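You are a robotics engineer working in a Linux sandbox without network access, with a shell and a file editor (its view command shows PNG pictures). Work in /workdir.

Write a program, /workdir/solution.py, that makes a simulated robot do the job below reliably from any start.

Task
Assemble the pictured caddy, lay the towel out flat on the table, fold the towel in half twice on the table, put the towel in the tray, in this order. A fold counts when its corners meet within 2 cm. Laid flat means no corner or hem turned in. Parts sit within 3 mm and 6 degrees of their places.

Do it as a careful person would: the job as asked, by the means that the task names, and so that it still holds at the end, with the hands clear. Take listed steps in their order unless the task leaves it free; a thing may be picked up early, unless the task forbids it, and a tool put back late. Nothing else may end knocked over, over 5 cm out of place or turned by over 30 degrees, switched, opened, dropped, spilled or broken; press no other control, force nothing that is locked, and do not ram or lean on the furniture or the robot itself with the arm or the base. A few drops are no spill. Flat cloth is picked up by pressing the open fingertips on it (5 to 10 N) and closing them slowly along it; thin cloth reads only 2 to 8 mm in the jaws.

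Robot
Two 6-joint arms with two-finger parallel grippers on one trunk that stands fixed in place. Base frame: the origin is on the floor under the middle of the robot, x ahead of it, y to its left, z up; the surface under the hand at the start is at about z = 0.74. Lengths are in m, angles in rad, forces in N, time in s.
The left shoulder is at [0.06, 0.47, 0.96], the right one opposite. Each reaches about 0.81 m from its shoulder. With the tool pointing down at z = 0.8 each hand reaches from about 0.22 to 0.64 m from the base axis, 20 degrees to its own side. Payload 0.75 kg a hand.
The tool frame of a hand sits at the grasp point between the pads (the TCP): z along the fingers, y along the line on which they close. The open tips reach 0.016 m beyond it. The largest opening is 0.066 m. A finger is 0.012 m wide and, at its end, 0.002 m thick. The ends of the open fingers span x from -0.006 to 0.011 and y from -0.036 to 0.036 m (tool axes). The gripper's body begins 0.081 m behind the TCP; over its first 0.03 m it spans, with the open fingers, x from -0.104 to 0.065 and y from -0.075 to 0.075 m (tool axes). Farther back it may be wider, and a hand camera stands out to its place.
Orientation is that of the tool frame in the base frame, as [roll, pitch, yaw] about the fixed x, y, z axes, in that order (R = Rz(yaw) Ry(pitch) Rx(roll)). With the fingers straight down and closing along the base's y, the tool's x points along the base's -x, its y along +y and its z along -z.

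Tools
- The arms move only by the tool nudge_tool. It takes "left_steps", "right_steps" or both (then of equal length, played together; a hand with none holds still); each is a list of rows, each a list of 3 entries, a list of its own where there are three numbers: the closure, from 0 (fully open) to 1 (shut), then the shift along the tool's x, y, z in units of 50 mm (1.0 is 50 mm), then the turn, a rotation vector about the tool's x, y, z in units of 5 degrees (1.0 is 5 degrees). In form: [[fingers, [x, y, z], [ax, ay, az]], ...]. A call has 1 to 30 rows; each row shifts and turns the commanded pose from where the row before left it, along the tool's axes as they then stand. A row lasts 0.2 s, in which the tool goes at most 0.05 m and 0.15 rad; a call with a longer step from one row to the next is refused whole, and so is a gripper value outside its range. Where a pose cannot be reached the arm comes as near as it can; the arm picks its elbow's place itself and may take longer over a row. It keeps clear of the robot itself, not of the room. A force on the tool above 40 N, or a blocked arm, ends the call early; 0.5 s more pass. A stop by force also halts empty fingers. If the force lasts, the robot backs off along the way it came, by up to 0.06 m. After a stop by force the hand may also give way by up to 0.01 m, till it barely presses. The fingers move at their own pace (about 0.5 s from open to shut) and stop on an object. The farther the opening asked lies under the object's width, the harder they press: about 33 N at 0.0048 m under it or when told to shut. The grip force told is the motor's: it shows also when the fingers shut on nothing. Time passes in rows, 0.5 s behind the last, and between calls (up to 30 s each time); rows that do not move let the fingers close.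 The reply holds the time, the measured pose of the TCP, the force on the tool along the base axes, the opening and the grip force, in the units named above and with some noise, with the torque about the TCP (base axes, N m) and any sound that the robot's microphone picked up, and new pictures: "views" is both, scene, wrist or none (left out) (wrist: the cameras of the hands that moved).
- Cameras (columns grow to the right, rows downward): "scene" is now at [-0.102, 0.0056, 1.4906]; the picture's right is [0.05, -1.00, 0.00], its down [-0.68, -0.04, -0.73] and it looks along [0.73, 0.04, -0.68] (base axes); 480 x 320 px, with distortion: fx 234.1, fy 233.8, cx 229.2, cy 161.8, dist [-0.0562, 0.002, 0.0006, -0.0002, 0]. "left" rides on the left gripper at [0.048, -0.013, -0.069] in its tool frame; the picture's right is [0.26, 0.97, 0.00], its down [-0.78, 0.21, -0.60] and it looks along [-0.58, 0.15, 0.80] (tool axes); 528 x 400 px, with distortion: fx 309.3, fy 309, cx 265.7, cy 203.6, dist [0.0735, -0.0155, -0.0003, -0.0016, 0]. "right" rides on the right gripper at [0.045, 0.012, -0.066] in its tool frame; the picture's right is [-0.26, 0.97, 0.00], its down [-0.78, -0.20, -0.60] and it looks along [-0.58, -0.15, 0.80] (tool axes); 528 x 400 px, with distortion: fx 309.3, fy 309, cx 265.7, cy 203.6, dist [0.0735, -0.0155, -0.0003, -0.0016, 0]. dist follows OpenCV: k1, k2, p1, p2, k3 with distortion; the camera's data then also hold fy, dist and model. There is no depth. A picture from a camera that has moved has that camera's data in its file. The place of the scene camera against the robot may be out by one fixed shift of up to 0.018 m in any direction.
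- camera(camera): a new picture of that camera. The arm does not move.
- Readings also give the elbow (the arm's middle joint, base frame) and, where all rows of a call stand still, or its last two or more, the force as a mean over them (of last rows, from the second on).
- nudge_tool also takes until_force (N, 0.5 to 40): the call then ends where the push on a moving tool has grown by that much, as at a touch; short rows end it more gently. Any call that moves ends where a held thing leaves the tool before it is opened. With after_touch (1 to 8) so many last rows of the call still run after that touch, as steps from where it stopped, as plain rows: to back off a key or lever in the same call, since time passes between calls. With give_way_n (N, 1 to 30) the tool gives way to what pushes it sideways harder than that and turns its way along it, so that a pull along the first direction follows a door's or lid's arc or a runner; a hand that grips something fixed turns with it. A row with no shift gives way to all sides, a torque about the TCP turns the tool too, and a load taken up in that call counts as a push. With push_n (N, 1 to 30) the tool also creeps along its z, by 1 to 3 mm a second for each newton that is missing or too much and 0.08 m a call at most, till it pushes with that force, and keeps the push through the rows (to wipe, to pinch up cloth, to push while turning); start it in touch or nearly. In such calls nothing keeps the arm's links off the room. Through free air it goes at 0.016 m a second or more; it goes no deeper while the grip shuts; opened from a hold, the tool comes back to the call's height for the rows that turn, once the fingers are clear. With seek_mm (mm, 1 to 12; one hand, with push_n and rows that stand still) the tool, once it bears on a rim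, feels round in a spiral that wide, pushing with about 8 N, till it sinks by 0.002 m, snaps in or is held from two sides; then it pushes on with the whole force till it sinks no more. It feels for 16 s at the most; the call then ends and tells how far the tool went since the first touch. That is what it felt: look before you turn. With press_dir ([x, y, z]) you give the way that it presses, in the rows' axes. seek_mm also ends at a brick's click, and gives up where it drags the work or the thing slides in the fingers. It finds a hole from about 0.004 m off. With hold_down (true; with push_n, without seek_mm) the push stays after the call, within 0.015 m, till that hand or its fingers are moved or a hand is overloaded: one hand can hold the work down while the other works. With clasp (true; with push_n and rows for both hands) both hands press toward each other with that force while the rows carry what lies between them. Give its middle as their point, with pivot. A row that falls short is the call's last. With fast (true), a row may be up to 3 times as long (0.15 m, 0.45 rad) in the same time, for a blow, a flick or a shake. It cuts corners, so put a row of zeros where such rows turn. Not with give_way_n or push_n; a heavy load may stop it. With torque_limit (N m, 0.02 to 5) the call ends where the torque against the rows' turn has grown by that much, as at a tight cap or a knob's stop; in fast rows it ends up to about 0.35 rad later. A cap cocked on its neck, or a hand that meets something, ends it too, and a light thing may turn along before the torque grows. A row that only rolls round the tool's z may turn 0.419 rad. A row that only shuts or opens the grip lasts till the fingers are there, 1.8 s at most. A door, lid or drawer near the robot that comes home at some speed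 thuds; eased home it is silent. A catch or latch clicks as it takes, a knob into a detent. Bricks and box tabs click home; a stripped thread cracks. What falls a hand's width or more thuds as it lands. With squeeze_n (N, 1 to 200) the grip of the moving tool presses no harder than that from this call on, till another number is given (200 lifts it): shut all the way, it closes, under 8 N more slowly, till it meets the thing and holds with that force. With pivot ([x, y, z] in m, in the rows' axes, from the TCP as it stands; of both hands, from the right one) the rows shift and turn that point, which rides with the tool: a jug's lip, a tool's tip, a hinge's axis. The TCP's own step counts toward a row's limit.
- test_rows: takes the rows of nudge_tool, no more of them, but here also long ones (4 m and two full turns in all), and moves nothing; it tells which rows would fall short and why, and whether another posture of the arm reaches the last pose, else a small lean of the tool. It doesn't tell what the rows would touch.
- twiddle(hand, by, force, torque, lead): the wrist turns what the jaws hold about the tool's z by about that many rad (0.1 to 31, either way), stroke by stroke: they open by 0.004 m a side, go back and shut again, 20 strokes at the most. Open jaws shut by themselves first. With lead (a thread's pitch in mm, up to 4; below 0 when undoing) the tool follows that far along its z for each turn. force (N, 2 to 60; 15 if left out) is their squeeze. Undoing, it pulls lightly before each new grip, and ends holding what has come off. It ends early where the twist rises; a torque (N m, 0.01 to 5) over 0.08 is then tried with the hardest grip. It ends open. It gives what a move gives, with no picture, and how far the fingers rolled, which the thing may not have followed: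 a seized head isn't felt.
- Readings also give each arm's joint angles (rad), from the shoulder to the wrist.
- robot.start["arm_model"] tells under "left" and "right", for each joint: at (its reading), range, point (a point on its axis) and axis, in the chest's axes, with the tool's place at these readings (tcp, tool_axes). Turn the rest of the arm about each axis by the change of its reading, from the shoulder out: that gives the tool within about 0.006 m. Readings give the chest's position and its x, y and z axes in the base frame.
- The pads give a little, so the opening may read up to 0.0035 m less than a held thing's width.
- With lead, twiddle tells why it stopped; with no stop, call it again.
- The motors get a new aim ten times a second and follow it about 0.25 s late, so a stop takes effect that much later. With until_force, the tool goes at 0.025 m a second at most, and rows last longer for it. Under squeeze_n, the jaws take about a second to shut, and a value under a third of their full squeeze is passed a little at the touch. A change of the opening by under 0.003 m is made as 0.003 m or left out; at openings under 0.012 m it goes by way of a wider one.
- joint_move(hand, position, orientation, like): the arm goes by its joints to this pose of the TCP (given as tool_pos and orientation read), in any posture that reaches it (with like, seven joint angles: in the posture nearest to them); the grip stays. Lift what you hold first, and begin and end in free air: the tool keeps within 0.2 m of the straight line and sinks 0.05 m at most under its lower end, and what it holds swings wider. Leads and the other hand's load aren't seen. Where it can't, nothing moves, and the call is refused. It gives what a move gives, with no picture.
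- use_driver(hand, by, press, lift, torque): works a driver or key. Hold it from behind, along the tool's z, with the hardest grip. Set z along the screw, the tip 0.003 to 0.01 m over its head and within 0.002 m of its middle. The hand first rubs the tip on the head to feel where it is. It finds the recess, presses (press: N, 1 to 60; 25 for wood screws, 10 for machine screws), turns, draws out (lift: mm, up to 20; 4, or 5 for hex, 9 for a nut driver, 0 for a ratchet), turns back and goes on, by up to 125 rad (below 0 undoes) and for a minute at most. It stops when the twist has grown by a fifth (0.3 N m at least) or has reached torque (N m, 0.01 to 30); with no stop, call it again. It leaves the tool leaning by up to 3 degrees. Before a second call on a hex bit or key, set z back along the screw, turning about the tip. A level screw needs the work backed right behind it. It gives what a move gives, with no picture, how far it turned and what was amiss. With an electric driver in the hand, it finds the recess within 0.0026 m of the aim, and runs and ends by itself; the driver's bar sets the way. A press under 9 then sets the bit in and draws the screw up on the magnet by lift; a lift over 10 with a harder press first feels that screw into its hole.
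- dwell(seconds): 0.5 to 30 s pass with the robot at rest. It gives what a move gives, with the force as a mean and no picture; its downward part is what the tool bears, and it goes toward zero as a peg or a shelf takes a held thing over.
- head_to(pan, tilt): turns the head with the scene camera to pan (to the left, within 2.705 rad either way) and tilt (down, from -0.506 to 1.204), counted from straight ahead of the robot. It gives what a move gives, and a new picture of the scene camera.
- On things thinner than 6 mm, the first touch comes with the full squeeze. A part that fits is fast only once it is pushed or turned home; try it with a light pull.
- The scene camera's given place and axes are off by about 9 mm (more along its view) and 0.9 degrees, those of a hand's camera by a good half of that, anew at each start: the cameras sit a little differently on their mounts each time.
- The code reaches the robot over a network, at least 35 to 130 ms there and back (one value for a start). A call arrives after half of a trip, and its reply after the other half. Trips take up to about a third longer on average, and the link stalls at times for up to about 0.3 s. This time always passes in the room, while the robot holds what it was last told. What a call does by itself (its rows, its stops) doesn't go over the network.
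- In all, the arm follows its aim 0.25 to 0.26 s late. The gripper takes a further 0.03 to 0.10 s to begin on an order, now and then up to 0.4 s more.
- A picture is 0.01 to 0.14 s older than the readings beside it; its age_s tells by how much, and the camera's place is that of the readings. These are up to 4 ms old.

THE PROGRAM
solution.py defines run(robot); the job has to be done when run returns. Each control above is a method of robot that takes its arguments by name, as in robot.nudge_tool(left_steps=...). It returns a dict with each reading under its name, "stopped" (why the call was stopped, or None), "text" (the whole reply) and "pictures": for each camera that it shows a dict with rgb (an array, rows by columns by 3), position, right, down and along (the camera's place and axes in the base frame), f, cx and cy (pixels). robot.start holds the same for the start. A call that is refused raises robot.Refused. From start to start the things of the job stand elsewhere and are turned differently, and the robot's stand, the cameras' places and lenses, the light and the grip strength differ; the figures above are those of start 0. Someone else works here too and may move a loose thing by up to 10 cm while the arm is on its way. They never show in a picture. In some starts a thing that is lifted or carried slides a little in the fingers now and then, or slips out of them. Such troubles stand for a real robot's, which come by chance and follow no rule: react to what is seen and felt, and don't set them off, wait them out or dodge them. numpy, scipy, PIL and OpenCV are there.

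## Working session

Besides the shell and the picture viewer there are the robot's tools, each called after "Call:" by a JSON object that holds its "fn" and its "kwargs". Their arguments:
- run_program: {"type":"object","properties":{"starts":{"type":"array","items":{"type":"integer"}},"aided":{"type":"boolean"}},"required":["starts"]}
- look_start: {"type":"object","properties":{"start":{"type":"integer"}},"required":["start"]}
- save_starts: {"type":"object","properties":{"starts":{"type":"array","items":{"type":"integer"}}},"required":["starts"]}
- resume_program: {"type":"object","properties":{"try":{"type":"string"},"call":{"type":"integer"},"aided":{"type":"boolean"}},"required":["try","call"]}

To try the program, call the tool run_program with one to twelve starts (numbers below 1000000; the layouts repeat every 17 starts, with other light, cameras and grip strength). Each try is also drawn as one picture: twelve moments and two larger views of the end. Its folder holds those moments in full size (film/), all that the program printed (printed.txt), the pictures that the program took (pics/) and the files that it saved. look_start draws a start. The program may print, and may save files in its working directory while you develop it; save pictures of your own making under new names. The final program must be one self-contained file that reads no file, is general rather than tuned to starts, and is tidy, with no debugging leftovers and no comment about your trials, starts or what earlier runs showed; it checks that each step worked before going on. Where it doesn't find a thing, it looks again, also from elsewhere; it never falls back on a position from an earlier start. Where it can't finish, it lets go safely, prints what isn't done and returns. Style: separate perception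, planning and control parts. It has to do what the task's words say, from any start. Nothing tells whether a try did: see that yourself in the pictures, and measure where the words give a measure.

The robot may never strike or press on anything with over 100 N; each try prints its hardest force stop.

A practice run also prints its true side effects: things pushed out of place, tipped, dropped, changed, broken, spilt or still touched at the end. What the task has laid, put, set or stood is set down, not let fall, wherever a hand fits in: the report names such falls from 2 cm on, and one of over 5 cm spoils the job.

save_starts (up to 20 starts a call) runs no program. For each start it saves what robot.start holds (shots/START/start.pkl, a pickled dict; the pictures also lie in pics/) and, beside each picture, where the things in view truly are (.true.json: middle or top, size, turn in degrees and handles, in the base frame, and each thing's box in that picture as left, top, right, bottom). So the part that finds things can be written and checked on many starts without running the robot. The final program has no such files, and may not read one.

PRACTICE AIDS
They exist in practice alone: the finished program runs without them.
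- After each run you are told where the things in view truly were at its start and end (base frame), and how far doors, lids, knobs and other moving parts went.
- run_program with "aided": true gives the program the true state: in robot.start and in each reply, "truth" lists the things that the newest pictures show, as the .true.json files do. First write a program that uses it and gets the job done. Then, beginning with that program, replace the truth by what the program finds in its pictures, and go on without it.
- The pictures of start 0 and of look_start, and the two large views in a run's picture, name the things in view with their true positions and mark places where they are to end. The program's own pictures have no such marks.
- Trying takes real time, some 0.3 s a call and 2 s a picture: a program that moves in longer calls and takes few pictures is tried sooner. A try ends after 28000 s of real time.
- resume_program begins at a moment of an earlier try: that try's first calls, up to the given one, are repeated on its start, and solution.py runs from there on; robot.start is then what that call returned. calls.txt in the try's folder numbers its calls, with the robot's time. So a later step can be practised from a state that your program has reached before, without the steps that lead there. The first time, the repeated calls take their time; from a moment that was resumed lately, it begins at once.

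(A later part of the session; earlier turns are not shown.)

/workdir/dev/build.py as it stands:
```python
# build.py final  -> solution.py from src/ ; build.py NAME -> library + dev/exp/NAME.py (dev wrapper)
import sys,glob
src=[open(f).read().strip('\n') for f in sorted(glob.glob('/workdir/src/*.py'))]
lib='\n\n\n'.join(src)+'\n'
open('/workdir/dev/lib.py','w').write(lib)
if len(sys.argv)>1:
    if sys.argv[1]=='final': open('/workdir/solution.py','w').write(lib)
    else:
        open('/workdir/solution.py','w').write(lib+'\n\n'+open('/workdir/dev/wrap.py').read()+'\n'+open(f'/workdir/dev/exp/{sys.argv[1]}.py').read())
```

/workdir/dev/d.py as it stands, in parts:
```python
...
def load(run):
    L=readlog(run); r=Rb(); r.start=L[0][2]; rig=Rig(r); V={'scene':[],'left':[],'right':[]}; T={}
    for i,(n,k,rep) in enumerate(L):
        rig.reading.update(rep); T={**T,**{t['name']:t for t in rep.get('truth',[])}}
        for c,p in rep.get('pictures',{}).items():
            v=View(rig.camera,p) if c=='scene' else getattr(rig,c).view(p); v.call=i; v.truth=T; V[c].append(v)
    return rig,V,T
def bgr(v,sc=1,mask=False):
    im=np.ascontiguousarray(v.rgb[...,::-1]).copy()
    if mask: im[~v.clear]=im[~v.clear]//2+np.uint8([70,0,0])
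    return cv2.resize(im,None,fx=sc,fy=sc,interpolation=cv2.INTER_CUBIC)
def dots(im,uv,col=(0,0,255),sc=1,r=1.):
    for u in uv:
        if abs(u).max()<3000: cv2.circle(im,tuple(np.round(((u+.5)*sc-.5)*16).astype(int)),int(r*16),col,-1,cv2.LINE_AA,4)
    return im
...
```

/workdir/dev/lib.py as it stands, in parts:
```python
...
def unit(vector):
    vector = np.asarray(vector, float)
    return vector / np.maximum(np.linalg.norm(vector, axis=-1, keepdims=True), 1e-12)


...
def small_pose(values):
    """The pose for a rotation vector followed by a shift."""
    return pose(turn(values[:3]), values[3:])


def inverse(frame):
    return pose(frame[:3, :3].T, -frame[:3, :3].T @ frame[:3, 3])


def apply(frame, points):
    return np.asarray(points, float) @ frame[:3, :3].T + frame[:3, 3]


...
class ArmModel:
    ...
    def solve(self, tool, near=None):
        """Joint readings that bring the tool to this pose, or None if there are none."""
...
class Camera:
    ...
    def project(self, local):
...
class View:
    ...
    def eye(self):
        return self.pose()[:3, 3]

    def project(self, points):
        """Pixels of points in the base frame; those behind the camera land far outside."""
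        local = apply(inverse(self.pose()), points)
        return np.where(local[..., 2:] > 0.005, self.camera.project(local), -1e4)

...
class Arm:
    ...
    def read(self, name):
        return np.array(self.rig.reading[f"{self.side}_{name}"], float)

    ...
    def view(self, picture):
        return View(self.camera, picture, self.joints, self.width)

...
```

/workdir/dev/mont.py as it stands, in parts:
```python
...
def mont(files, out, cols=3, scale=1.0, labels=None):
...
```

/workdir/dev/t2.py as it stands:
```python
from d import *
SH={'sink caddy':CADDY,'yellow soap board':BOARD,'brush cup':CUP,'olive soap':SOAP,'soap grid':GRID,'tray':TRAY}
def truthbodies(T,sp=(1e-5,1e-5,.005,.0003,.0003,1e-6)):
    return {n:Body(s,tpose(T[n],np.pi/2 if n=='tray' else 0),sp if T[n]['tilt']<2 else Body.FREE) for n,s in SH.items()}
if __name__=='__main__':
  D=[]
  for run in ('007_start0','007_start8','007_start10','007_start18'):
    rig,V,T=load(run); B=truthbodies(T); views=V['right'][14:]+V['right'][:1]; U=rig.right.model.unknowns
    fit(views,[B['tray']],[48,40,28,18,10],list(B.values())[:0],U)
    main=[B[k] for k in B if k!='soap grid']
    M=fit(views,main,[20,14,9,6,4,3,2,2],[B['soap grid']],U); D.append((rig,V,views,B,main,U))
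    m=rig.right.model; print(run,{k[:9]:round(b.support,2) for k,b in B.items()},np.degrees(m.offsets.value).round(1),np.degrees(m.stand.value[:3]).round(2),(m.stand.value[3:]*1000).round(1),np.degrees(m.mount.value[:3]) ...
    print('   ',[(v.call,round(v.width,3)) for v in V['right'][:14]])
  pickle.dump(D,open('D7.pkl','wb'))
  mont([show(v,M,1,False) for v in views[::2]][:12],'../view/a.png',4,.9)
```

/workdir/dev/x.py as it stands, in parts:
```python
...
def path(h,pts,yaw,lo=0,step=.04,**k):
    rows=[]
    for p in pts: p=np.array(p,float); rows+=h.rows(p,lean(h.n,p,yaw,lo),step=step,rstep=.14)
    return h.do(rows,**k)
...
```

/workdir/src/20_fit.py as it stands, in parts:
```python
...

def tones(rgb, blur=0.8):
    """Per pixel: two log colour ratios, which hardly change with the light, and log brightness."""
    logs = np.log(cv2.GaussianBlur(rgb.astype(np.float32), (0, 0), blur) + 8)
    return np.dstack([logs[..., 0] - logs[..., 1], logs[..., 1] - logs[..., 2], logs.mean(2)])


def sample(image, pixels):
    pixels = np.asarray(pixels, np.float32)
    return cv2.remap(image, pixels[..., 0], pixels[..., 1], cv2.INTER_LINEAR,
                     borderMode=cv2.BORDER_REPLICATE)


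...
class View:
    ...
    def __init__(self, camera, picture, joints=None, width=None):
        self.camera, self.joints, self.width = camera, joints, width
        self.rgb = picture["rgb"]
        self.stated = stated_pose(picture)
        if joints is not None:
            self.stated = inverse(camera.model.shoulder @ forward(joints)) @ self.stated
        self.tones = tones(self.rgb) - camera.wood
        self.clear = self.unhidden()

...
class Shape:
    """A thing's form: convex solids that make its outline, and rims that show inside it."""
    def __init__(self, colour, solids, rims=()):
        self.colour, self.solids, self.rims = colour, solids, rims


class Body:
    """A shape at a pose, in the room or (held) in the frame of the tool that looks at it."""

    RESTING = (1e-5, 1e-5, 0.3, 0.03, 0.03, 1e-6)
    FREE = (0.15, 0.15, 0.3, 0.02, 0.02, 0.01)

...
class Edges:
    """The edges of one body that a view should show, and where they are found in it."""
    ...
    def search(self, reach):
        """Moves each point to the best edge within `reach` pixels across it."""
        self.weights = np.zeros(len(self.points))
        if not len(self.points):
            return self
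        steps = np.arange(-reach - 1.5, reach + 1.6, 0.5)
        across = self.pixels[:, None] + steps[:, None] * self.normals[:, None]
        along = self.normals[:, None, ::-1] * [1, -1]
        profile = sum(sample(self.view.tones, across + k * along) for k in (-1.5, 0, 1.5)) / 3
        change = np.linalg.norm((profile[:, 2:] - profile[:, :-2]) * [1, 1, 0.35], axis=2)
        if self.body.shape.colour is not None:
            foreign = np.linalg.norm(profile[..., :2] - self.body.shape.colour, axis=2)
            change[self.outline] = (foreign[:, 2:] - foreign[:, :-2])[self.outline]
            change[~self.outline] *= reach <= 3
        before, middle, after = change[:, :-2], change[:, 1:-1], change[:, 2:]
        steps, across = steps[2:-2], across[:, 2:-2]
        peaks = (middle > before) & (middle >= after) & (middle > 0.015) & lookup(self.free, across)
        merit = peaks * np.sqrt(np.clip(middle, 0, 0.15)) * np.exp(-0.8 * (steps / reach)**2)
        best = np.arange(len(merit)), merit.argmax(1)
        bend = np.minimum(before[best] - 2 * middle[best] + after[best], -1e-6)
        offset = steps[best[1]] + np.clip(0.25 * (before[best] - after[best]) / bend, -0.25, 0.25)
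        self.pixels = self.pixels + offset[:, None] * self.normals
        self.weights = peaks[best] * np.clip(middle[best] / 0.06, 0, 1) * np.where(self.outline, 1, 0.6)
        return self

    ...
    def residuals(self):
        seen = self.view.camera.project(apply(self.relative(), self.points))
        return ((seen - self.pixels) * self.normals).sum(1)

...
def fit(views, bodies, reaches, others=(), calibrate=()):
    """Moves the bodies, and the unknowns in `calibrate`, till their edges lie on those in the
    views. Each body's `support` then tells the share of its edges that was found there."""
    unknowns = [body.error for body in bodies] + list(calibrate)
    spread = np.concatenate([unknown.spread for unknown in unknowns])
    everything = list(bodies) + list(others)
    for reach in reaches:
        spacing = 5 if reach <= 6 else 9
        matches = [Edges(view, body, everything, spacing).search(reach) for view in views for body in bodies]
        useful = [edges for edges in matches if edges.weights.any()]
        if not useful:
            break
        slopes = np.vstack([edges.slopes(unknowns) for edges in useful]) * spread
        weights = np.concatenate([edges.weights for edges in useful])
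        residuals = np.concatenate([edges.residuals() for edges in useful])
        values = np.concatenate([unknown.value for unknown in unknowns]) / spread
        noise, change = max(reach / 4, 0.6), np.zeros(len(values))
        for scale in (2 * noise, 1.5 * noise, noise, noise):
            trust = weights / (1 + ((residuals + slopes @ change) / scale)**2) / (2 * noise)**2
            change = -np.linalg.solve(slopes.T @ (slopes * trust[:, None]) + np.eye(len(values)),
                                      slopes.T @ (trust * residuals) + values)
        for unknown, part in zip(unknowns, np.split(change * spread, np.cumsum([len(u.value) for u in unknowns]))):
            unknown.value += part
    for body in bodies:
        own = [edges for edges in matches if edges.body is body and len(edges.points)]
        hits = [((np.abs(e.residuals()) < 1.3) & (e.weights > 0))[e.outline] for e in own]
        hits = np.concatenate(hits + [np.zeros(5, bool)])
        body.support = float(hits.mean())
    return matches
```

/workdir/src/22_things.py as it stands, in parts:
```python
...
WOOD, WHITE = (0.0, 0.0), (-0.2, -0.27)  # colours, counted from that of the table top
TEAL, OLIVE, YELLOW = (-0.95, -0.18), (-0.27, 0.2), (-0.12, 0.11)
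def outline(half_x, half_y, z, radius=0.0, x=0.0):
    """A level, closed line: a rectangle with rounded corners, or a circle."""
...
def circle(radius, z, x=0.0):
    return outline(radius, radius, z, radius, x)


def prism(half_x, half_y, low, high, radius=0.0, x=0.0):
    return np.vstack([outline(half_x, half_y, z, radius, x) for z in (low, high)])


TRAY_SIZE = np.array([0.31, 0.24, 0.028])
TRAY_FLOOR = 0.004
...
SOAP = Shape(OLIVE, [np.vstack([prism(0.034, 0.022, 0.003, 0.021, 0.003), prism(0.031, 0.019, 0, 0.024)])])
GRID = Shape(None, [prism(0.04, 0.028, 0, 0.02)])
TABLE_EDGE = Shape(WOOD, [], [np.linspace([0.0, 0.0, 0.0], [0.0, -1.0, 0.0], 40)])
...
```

View /workdir/view/a.png

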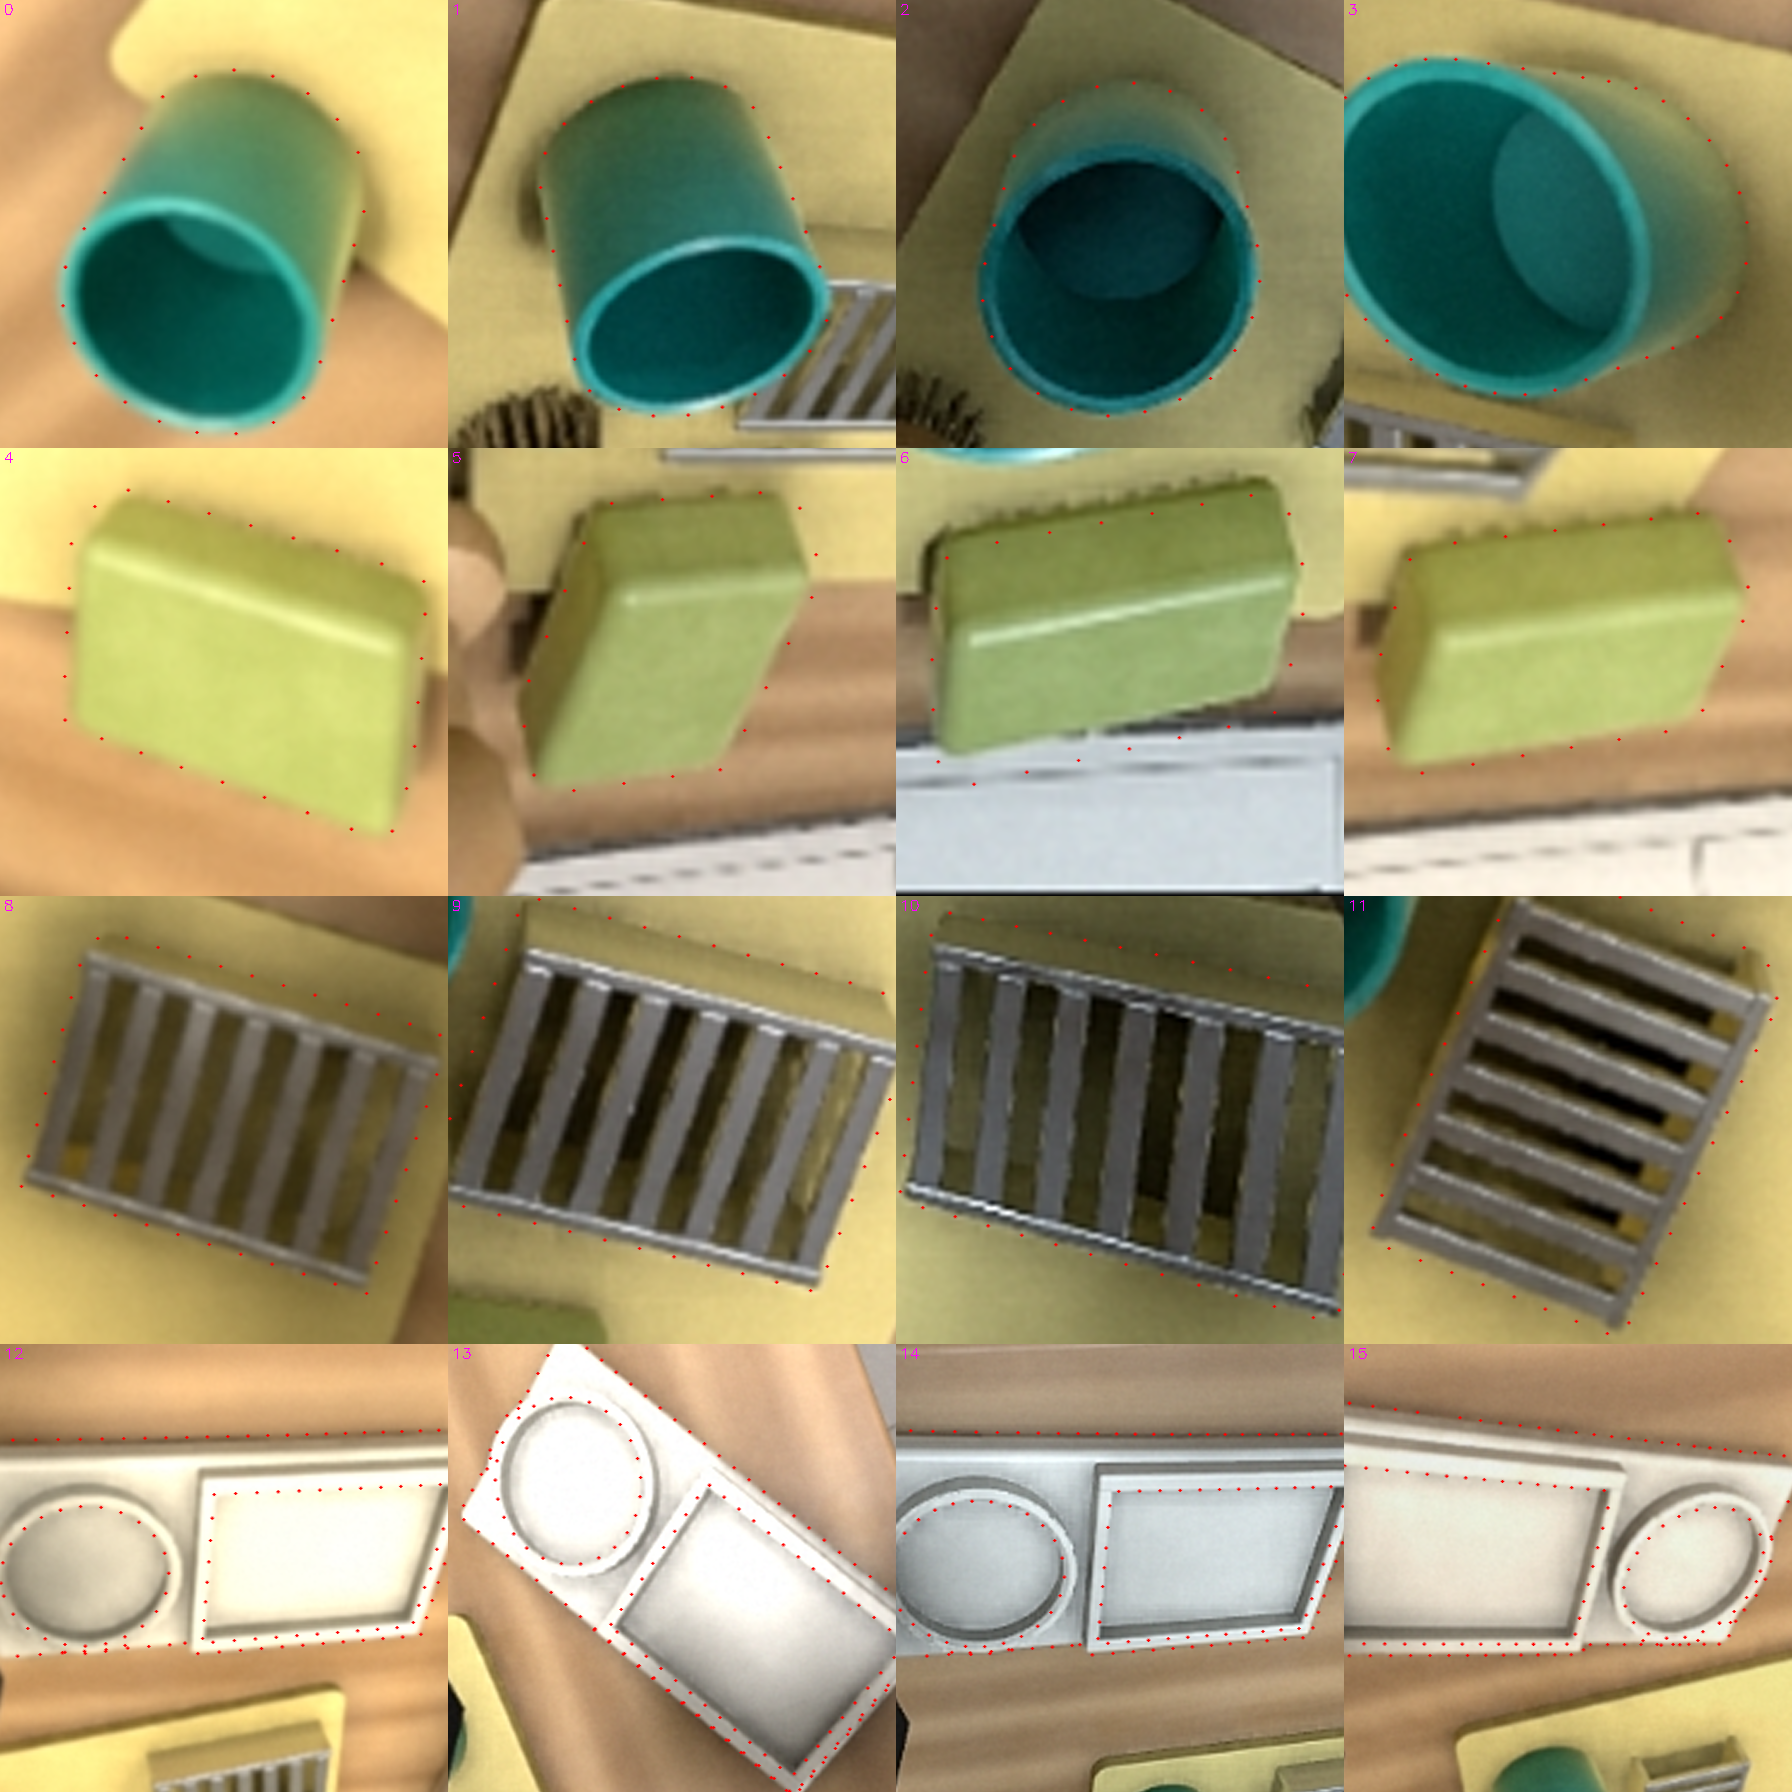

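```bash
cd /workdir/src; python3 - <<'E'
s=open('20_fit.py').read()
a=s.index("        profile = sum(sample(self.view.tones"); b=s.index("        before, middle, after")
s=s[:a]+"""        if reach > FINE:
            profile = sum(sample(self.view.tones, across + k * along) for k in (-1.5, 0, 1.5)) / 3
            foreign = self.body.shape.foreign(profile)
            change = (foreign[:, 2:] - foreign[:, :-2]) * self.outline[:, None]
        else:
            profile = sum(sample(self.view.smooth, across + k * along) for k in (-1.5, 0, 1.5))
            slope = (profile[:, 2:] - profile[:, :-2]) / (profile.mean((1, 2), keepdims=True) + 40)
            grey = slope.mean(2, keepdims=True)
            change = np.linalg.norm(0.4 * grey + 1.2 * (slope - grey), axis=2)
"""+s[b:]
s=s.replace(" * np.where(self.outline, 1, 0.6)","")
s=s.replace("""        self.tones = tones(self.rgb) - camera.wood
""","""        self.smooth = cv2.GaussianBlur(self.rgb.astype(np.float32), (0, 0), 0.8)
        self.tones = tones(self.smooth) - camera.wood
""")
s=s.replace("def tones(rgb, blur=0.8):","FINE = 4  # searches that reach no more pixels than this go by any edge, wider ones by colour\n\n\ndef tones(rgb):").replace("np.log(cv2.GaussianBlur(rgb.astype(np.float32), (0, 0), blur) + 8)","np.log(rgb + 8)")
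s=s.replace("""        self.colour, self.solids, self.rims = colour, solids, rims
""","""        self.colour, self.solids, self.rims = colour, solids, rims

    def foreign(self, colours):
        \"\"\"How unlike this thing some colours are; a thing without a colour is black.\"\"\"
        if self.colour is None:
            return colours[..., 2]
        return np.linalg.norm(colours[..., :2] - self.colour, axis=-1)
""")
s=s.replace("hits = [((np.abs(e.residuals()) < 1.3) & (e.weights > 0))[e.outline] for e in own]","hits = [(np.abs(edges.residuals()) < 1.3) & (edges.weights > 0) for edges in own]")
open('20_fit.py','w').write(s)
s=open('22_things.py').read()
s=s.replace("""TRAY_SIZE =""","""def rounded_box(half_x, half_y, height, bevel, radius=None):
    \"\"\"A box whose level edges are rounded by `bevel`, and its upright ones by `radius`.\"\"\"
    rings = []
    for angle in np.linspace(0, np.pi / 2, 4):
        inset, rise = bevel * (1 - np.cos(angle)), bevel * (1 - np.sin(angle))
        rings.append(prism(half_x - inset, half_y - inset, rise, height - rise, (radius or bevel) - inset + 1e-5))
    return np.vstack(rings)


TRAY_SIZE =""")
s=s.replace("GRID = Shape(None,","GRID = Shape(WHITE,")
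open('22_things.py','w').write(s)
E
cd ../dev; python3 build.py; cat > t.py <<'E'
from t2 import *
D=pickle.load(open('D7.pkl','rb'))
for rig,V,views,B,main,U in D:
    for v in views+V['right'][:14]: v.smooth=cv2.GaussianBlur(v.rgb.astype(np.float32),(0,0),.8)
def mk(n,p):
    p=np.array(p)/1000
    if n=='sink caddy':
        a,b,hp,bv,wx,wa,wb,t,h,rx,ri,ro=p
        return Shape(WHITE,[rounded_box(a,b,hp,bv),prism(wa+t,wb+t,hp,h,x=wx),prism(ro,ro,hp,h,ro,rx)],[outline(wa,wb,h,x=wx),outline(wa+t,wb+t,h,x=wx),circle(ri,h,rx),circle(ro,h,rx)])
    if n=='yellow soap board': a,b,h,bv,r=p; return Shape(YELLOW,[rounded_box(a,b,h,bv,r)])
    if n=='olive soap': a,b,h,bv=p; return Shape(OLIVE,[rounded_box(a,b,h,bv)])
    if n=='tray': a,b,h,bv,r=p; return Shape(WHITE,[rounded_box(a,b,h,bv,r)])
    if n=='brush cup': r,ri,h,h2=p; return Shape(TEAL,[prism(r,r,0,h,r)],[circle(r,h),circle(ri,h2)])
    if n=='soap grid':
        a,b,h,rail,pitch,w=p
        return Shape(WHITE,[prism(a,b,h-.001,h)],[np.array([[k*pitch+s*w,-b+rail+.002,h],[k*pitch+s*w,b-rail-.002,h]]) for k in range(-3,4) for s in(1,-1) if abs(k+s)<4])
P={'sink caddy':[82,38,12,3,-35,42,30,4,22,48,27.5,31],'yellow soap board':[95,90,8,2,8],'olive soap':[34,22,24,4],'tray':[155,120,28,2,20],'brush cup':[26,23,50,50],'soap grid':[40,28,20,3,12,2.7]}
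if os.path.exists('P.pkl'): P=pickle.load(open('P.pkl','rb'))
def setall():
    for rig,V,views,B,main,U in D:
        for n in P: B[n].shape=mk(n,P[n])
def cost(n,p):
    s=mk(n,p); r=[]
    for rig,V,views,B,main,U in D:
        B[n].shape=s
        for v in views[::2]:
            e=Edges(v,B[n],list(B.values()),7).search(3)
            if len(e.points): r.append(np.where(e.weights>0,e.residuals(),3))
    return np.mean(np.log(1+(np.concatenate(r)/.6)**2))
for it in range(2):
    setall()
    for rig,V,views,B,main,U in D:
        M=fit(views,list(B.values()),[4,3,2],[],U); m=rig.right.model
        print({k[:9]:round(b.support,2) for k,b in B.items()},np.degrees(m.offsets.value).round(1),np.degrees(m.mount.value[:3]).round(2),(m.mount.value[3:]*1000).round(1),np.median(abs(np.concatenate([e.residuals()[e.weights>0] for e in M if len(e.points)]))).round(3))
    for n in P:
        p=np.array(P[n],float); best=cost(n,p)
        for step in (1,.4):
            for j in range(len(p)):
                for s in (1,-1):
                    imp=False
                    for _ in range(3):
                        q=p.copy(); q[j]+=s*step; c=cost(n,q) if abs(q[j])>.3 else 9
                        if c<best-.002: best,p,imp=c,q,True
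                        else: break
                    if imp: break
        P[n]=p; print(n,p,round(best,3),flush=True)
    pickle.dump(P,open('P.pkl','wb'))
setall(); pickle.dump(D,open('D7.pkl','wb'))
E
time python3 t.py
```

```text
{'sink cadd': 0.8, 'yellow so': 0.82, 'brush cup': 0.87, 'olive soa': 0.85, 'soap grid': 0.93, 'tray': 0.77} [ 0.1 -0.5 -0.2 -2.7  1.4 -0.2] [-0.07 -0.19 -0.23] [  0.5   4.7 -18.7] 0.535
{'sink cadd': 0.78, 'yellow so': 0.8, 'brush cup': 0.9, 'olive soa': 0.86, 'soap grid': 0.89, 'tray': 0.95} [-0.3 -0.  -0.6  5.8  1.1 -1.4] [ 0.69  0.1  -0.17] [ 3.5 -0.8  0.5] 0.528
{'sink cadd': 0.83, 'yellow so': 0.73, 'brush cup': 0.94, 'olive soa': 0.91, 'soap grid': 0.96, 'tray': 0.96} [-0.  -0.   0.3  0.3  1.  -2.2] [ 0.2   0.   -0.19] [ 2.7 -0.5 -1.1] 0.51
{'sink cadd': 0.8, 'yellow so': 0.81, 'brush cup': 0.91, 'olive soa': 0.83, 'soap grid': 0.89, 'tray': 0.83} [-0.1  1.6 -0.3  2.2  1.5  1.6] [-0.38 -0.36 -0.12] [ 2.9 -4.7  6. ] 0.563
sink caddy [ 81.6  38.   14.8   3.4 -34.6  41.6  30.    5.   21.4  47.6  27.5  31. ] 0.765
yellow soap board [95.  90.   9.4  3.4  8. ] 0.807
olive soap [33.6 22.  24.   4. ] 0.669
tray [155.  120.   29.    2.   19.4] 0.723
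brush cup [26. 23. 50. 50.] 0.607
soap grid [39.  28.  19.6  2.  12.   3.1] 0.425
{'sink cadd': 0.88, 'yellow so': 0.84, 'brush cup': 0.88, 'olive soa': 0.89, 'soap grid': 0.97, 'tray': 0.8} [ 0.1 -0.6 -0.2 -2.8  1.4 -0.3] [-0.09 -0.19 -0.22] [  0.4   4.6 -18.7] 0.406
{'sink cadd': 0.85, 'yellow so': 0.84, 'brush cup': 0.91, 'olive soa': 0.87, 'soap grid': 0.93, 'tray': 0.94} [-0.4 -0.1 -0.6  5.8  1.  -1.4] [ 0.62  0.15 -0.15] [ 3.2 -1.2  0.5] 0.395
{'sink cadd': 0.9, 'yellow so': 0.74, 'brush cup': 0.94, 'olive soa': 0.95, 'soap grid': 0.98, 'tray': 0.95} [-0.  -0.   0.3  0.3  1.  -2.3] [ 0.2  -0.04 -0.13] [ 2.8 -0.6 -1.1] 0.41
{'sink cadd': 0.85, 'yellow so': 0.8, 'brush cup': 0.91, 'olive soa': 0.86, 'soap grid': 0.89, 'tray': 0.8} [-0.1  1.5 -0.3  2.2  1.6  1.6] [-0.34 -0.4  -0.1 ] [ 3.  -4.4  5.7] 0.39
sink caddy [ 81.6  38.   14.8   3.4 -34.6  41.2  30.    5.   21.4  47.6  27.5  31. ] 0.724
yellow soap board [95.4 89.6  9.4  3.8  8. ] 0.804
olive soap [33.6 22.  24.4  4. ] 0.664
tray [155.  120.   29.    1.6  20.4] 0.688
brush cup [26. 23. 50. 50.] 0.578
soap grid [39.  28.  19.6  2.  12.   3.1] 0.417
real	1m21.093s
user	1m22.275s
sys	0m1.631s
```

```bash
cd /workdir/dev; cat > t.py <<'E'
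from t2 import *
from scipy.optimize import least_squares
D=pickle.load(open('D7.pkl','rb'))
def lines(g,w,s):
    xa,za,ya,xb,zb,yb,bx,by,ix,iy=g; m=np.array([1,s,1]); o=np.array([0,w/2,0])
    A=np.array([xa,ya,za]); A0=np.array([xa,yb,za]); B=np.array([xb,yb,zb])
    return [np.linspace(A+.003*np.array([bx,by,-1]),A+.03*np.array([bx,by,-1]),10)*m+o*m,np.linspace(A0+.2*(B-A0),B+.2*(A0-B),5)*m+o*m,np.linspace(B+.003*np.array([ix,iy,-1]),B+.035*np.array([ix,iy,-1]),12)*m+o*m]
g0=np.array([.008,.016,.0003,-.003,.016,.0008,.2175,.382,-.2,.0375]); G=np.r_[g0,g0]
VS=[(j,v) for j,(rig,V,views,B,main,U) in enumerate(D) for v in V['right'][1:4]]
def proj(v,P,x=np.zeros(6)): return v.camera.project(apply(inverse(v.stated@small_pose(v.camera.mount.value+x)),P))
def corr(G,X,reach):
    C=[]
    for j,v in VS:
        for k,s in enumerate((1,-1)):
            for l in lines(G[10*k:10*k+10],v.width,s):
                uv=proj(v,l,X[j]); t=unit(np.gradient(uv,axis=0)); n=np.c_[t[:,1],-t[:,0]]; st=np.arange(-reach,reach+.1,.25)
                p=sample(v.smooth.mean(2),uv[:,None]+st[:,None]*n[:,None]); gr=abs(p[:,4:]-p[:,:-4]); C.append((uv+st[2:-2][gr.argmax(1)][:,None]*n,n))
    return C
def res(x,sym):
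    G=np.r_[x[:10],x[:10]] if sym else x[:20]; X=x[20:].reshape(4,6); o=[]; i=0
    for j,v in VS:
        for k,s in enumerate((1,-1)):
            for l in lines(G[10*k:10*k+10],v.width,s): q,n=C[i]; i+=1; o.append(((proj(v,l,X[j])-q)*n).sum(1))
    return np.concatenate(o+[(X/[.001,.001,.003,.0003,.0003,.0003]).ravel(),(x[:20]-np.r_[g0,g0])/np.tile([.003]*6+[.2]*4,2)])
for sym in (True,False):
    x=np.r_[g0,g0,np.zeros(24)]
    for reach in (16,12,8,5,3,3):
        C=corr(np.r_[x[:10],x[:10]] if sym else x[:20],x[20:].reshape(4,6),reach); r=least_squares(res,x,args=(sym,),loss='soft_l1',x_scale=.001,max_nfev=4); x=r.x
    print(x[:20].reshape(2,10)*1000,np.median(abs(r.fun)),np.percentile(abs(r.fun),90)); X=x[20:].reshape(4,6); print(np.c_[np.degrees(X[:,:3]),X[:,3:]*1000])
ims=[]
for j,v in VS[::2]:
    im=bgr(v,2)
    for k,s in enumerate((1,-1)):
        for l in lines(x[10*k:10*k+10],v.width,s): dots(im,proj(v,l,X[j]),(0,255,0),2,1.3); dots(im,proj(v,l),(0,0,255),2,1.3)
    ims.append(im[160:660,150:950])
mont(ims,'../view/a.png',3,.8)
E
time python3 t.py
```

```text
[[   8.    16.     0.3   -3.    16.     0.8  217.5  382.  -200.    37.5]
 [   8.    16.     0.3   -3.    16.     0.8  217.5  382.  -200.    37.5]] 2.2499999999999876 2.500000000000009
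[[0. 0. 0. 0. 0. 0.]
 [0. 0. 0. 0. 0. 0.]
 [0. 0. 0. 0. 0. 0.]
 [0. 0. 0. 0. 0. 0.]]
[[   8.    16.     0.3   -3.    16.     0.8  217.5  382.  -200.    37.5]
 [   8.    16.     0.3   -3.    16.     0.8  217.5  382.  -200.    37.5]] 2.2499999999999876 2.500000000000009
[[0. 0. 0. 0. 0. 0.]
 [0. 0. 0. 0. 0. 0.]
 [0. 0. 0. 0. 0. 0.]
 [0. 0. 0. 0. 0. 0.]]
real	0m6.174s
user	0m6.997s
sys	0m0.573s
```

View /workdir/view/a.png

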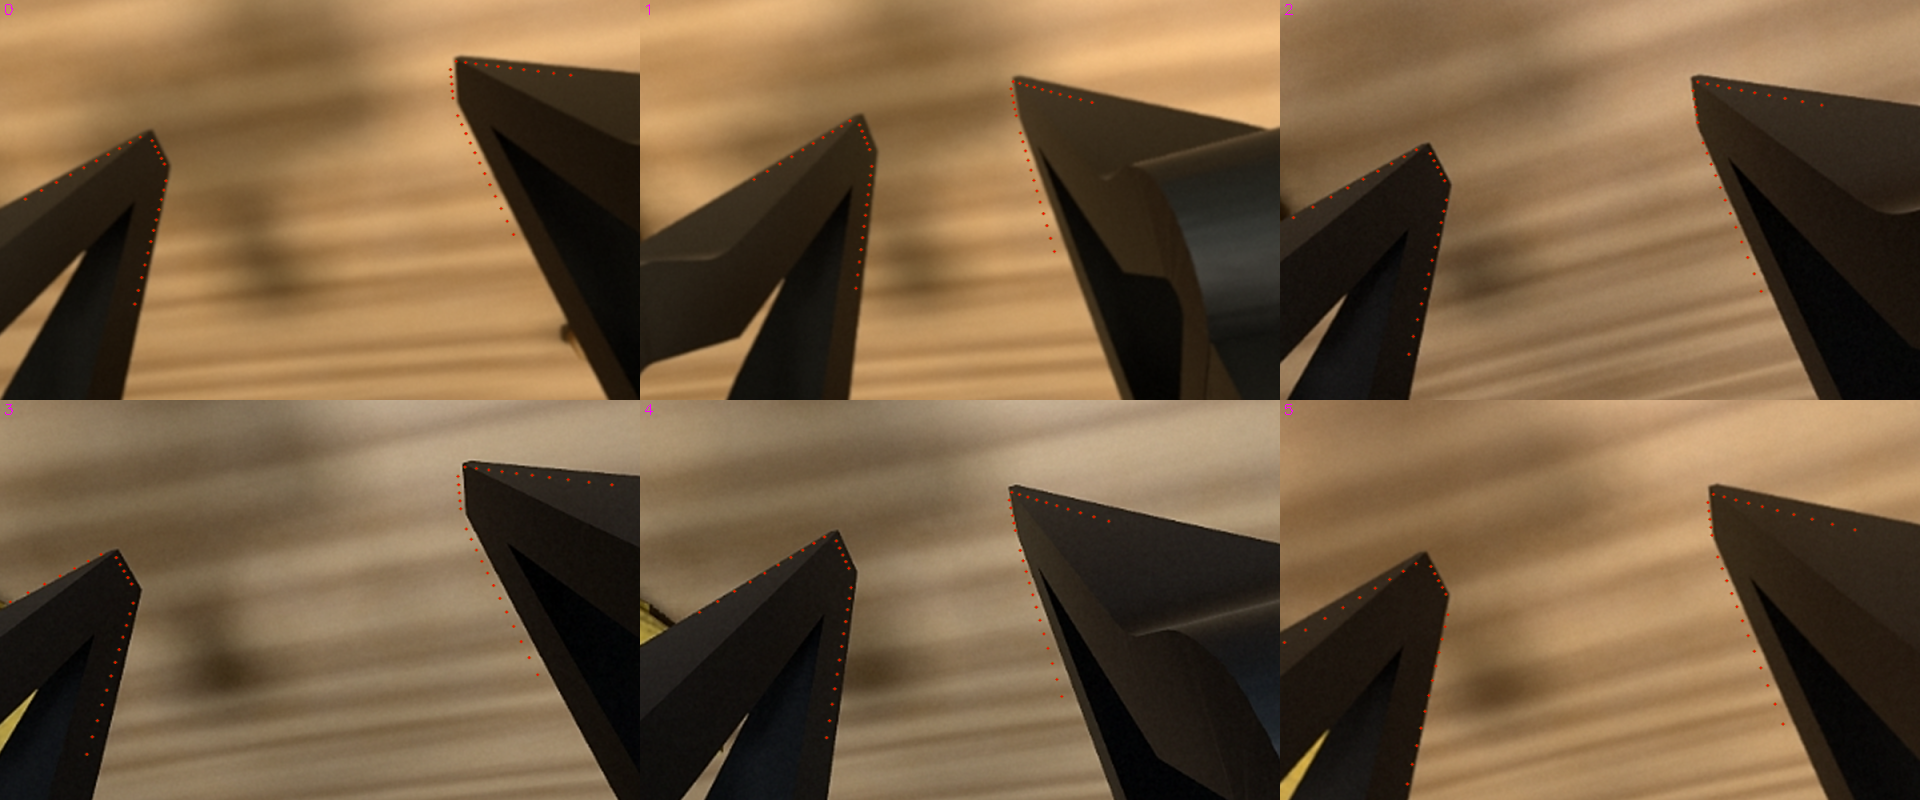

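```bash
cd /workdir/dev; python3 - <<'E'
s=open('t.py').read()
s=s.replace("r=least_squares(res,x,args=(sym,),loss='soft_l1',x_scale=.001,max_nfev=4); x=r.x","""r=Rb()
        f0=res(x,sym); J=np.stack([(res(x+1e-6*e,sym)-f0)/1e-6 for e in np.eye(len(x))],1); dx=0*x
        for _ in range(5):
            r.fun=f0+J@dx; W=1/(1+(r.fun/(reach/3))**2); W[-44:]=1; dx=-np.linalg.solve(J.T@(J*W[:,None]),J.T@(W*f0))
        x=x+dx""")
open('fing2.py','w').write(s)
E
python3 fing2.py
```

```text
[[   9.11    14.621    1.491   -0.94    14.541    0.043  200.389  439.181 -348.205   95.502]
 [   8.      16.       0.3     -3.      16.       0.8    217.5    382.    -200.      37.5  ]] 0.32836579180257597 1.2324545021635762
[[-0.011 -0.054 -0.22  -1.162  0.04   0.512]
 [-0.006 -0.066  0.212 -0.654  0.199 -0.438]
 [-0.001 -0.104  0.372 -1.208 -0.064 -0.259]
 [-0.025 -0.017 -0.177 -0.491  0.573  0.791]]
[[   9.818   13.35     2.169   -0.335   13.883    0.923  192.753  455.992 -348.652   96.075]
 [   8.927   15.252    0.199   -1.36    15.119   -0.693  220.691  367.491 -341.204   89.825]] 0.3882871457287478 1.1518192160663934
[[ 0.     0.008 -0.312 -0.307 -0.133  0.359]
 [ 0.005 -0.009  0.143  0.217  0.023 -0.49 ]
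 [ 0.011 -0.044  0.306 -0.337 -0.291 -0.413]
 [-0.015  0.045 -0.235  0.402  0.414  0.651]]
```

```bash
cd /workdir/dev; cat > t.py <<'E'
import numpy as np,re,glob
np.set_printoptions(precision=1,suppress=True,linewidth=200)
for f in sorted(glob.glob('../runs/008*/notes.txt')):
  for side in ('left','right'):
    Q=[];E=[]
    for l in open(f):
        if l.startswith(side):
            a,b=re.findall(r'\[(.*?)\]',l); Q.append(np.array(a.split(),float)); E.append(np.array(b.split(),float))
    Q=np.array(Q);E=np.array(E); S=np.sign(np.diff(Q,axis=0)); X=E[1:]*S
    print(f[8:20],side,'lead err',np.median(X,0),'mad',np.median(abs(X-np.median(X,0)),0),'bias',np.median(E[1:]-np.median(X,0)*S,0))
E
python3 t.py
```

```text
008_start0/n left lead err [-0.8 -1.9 -0.2 -2.7 -0.1  0. ] mad [2.6 4.6 4.2 2.3 3.3 1.9] bias [ 0.8 -3.8  4.2  1.8 -1.6 -0.1]
008_start0/n right lead err [ 0.9 -2.2 -2.5 -0.4 -1.2  1.6] mad [1.9 3.1 3.4 1.9 1.2 2.1] bias [ 0.  -0.5 -1.3  0.6  0.   0. ]
008_start13/ left lead err [ 1.2 -4.2 -2.4 -1.8 -2.6  1.3] mad [2.2 7.1 8.3 2.3 5.9 3.6] bias [ 0.7  0.  -6.2  0.   3.3  2.2]
008_start13/ right lead err [-1.7 -2.5 -2.3 -1.4  2.2  0. ] mad [3.4 2.8 4.2 2.1 3.1 2.2] bias [-0.4 -0.6 -1.  -1.6  0.   2. ]
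008_start3/n left lead err [-1.7 -0.9 -1.1 -4.  -1.   0. ] mad [1.5 4.8 7.3 1.3 3.4 6. ] bias [ 1.5  0.   1.3  0.8 -1.6  4.3]
008_start3/n right lead err [ 0.  -4.5  1.9 -2.8  0.9  1.7] mad [2.2 5.7 2.2 2.3 2.1 1.5] bias [ 0.2  0.3  0.  -1.5  0.   0.4]
008_start8/n left lead err [ 1.   0.1  1.2 -2.5 -0.1  0. ] mad [2.6 7.1 5.5 4.1 3.2 7.6] bias [-0.2 -4.3  0.6  2.3  3.   0. ]
008_start8/n right lead err [-0.6 -2.4  1.8 -0.7 -0.6  0.3] mad [1.8 3.6 3.4 2.4 2.8 3.7] bias [-0.7 -3.5  0.7  0.   2.8 -1.6]
```

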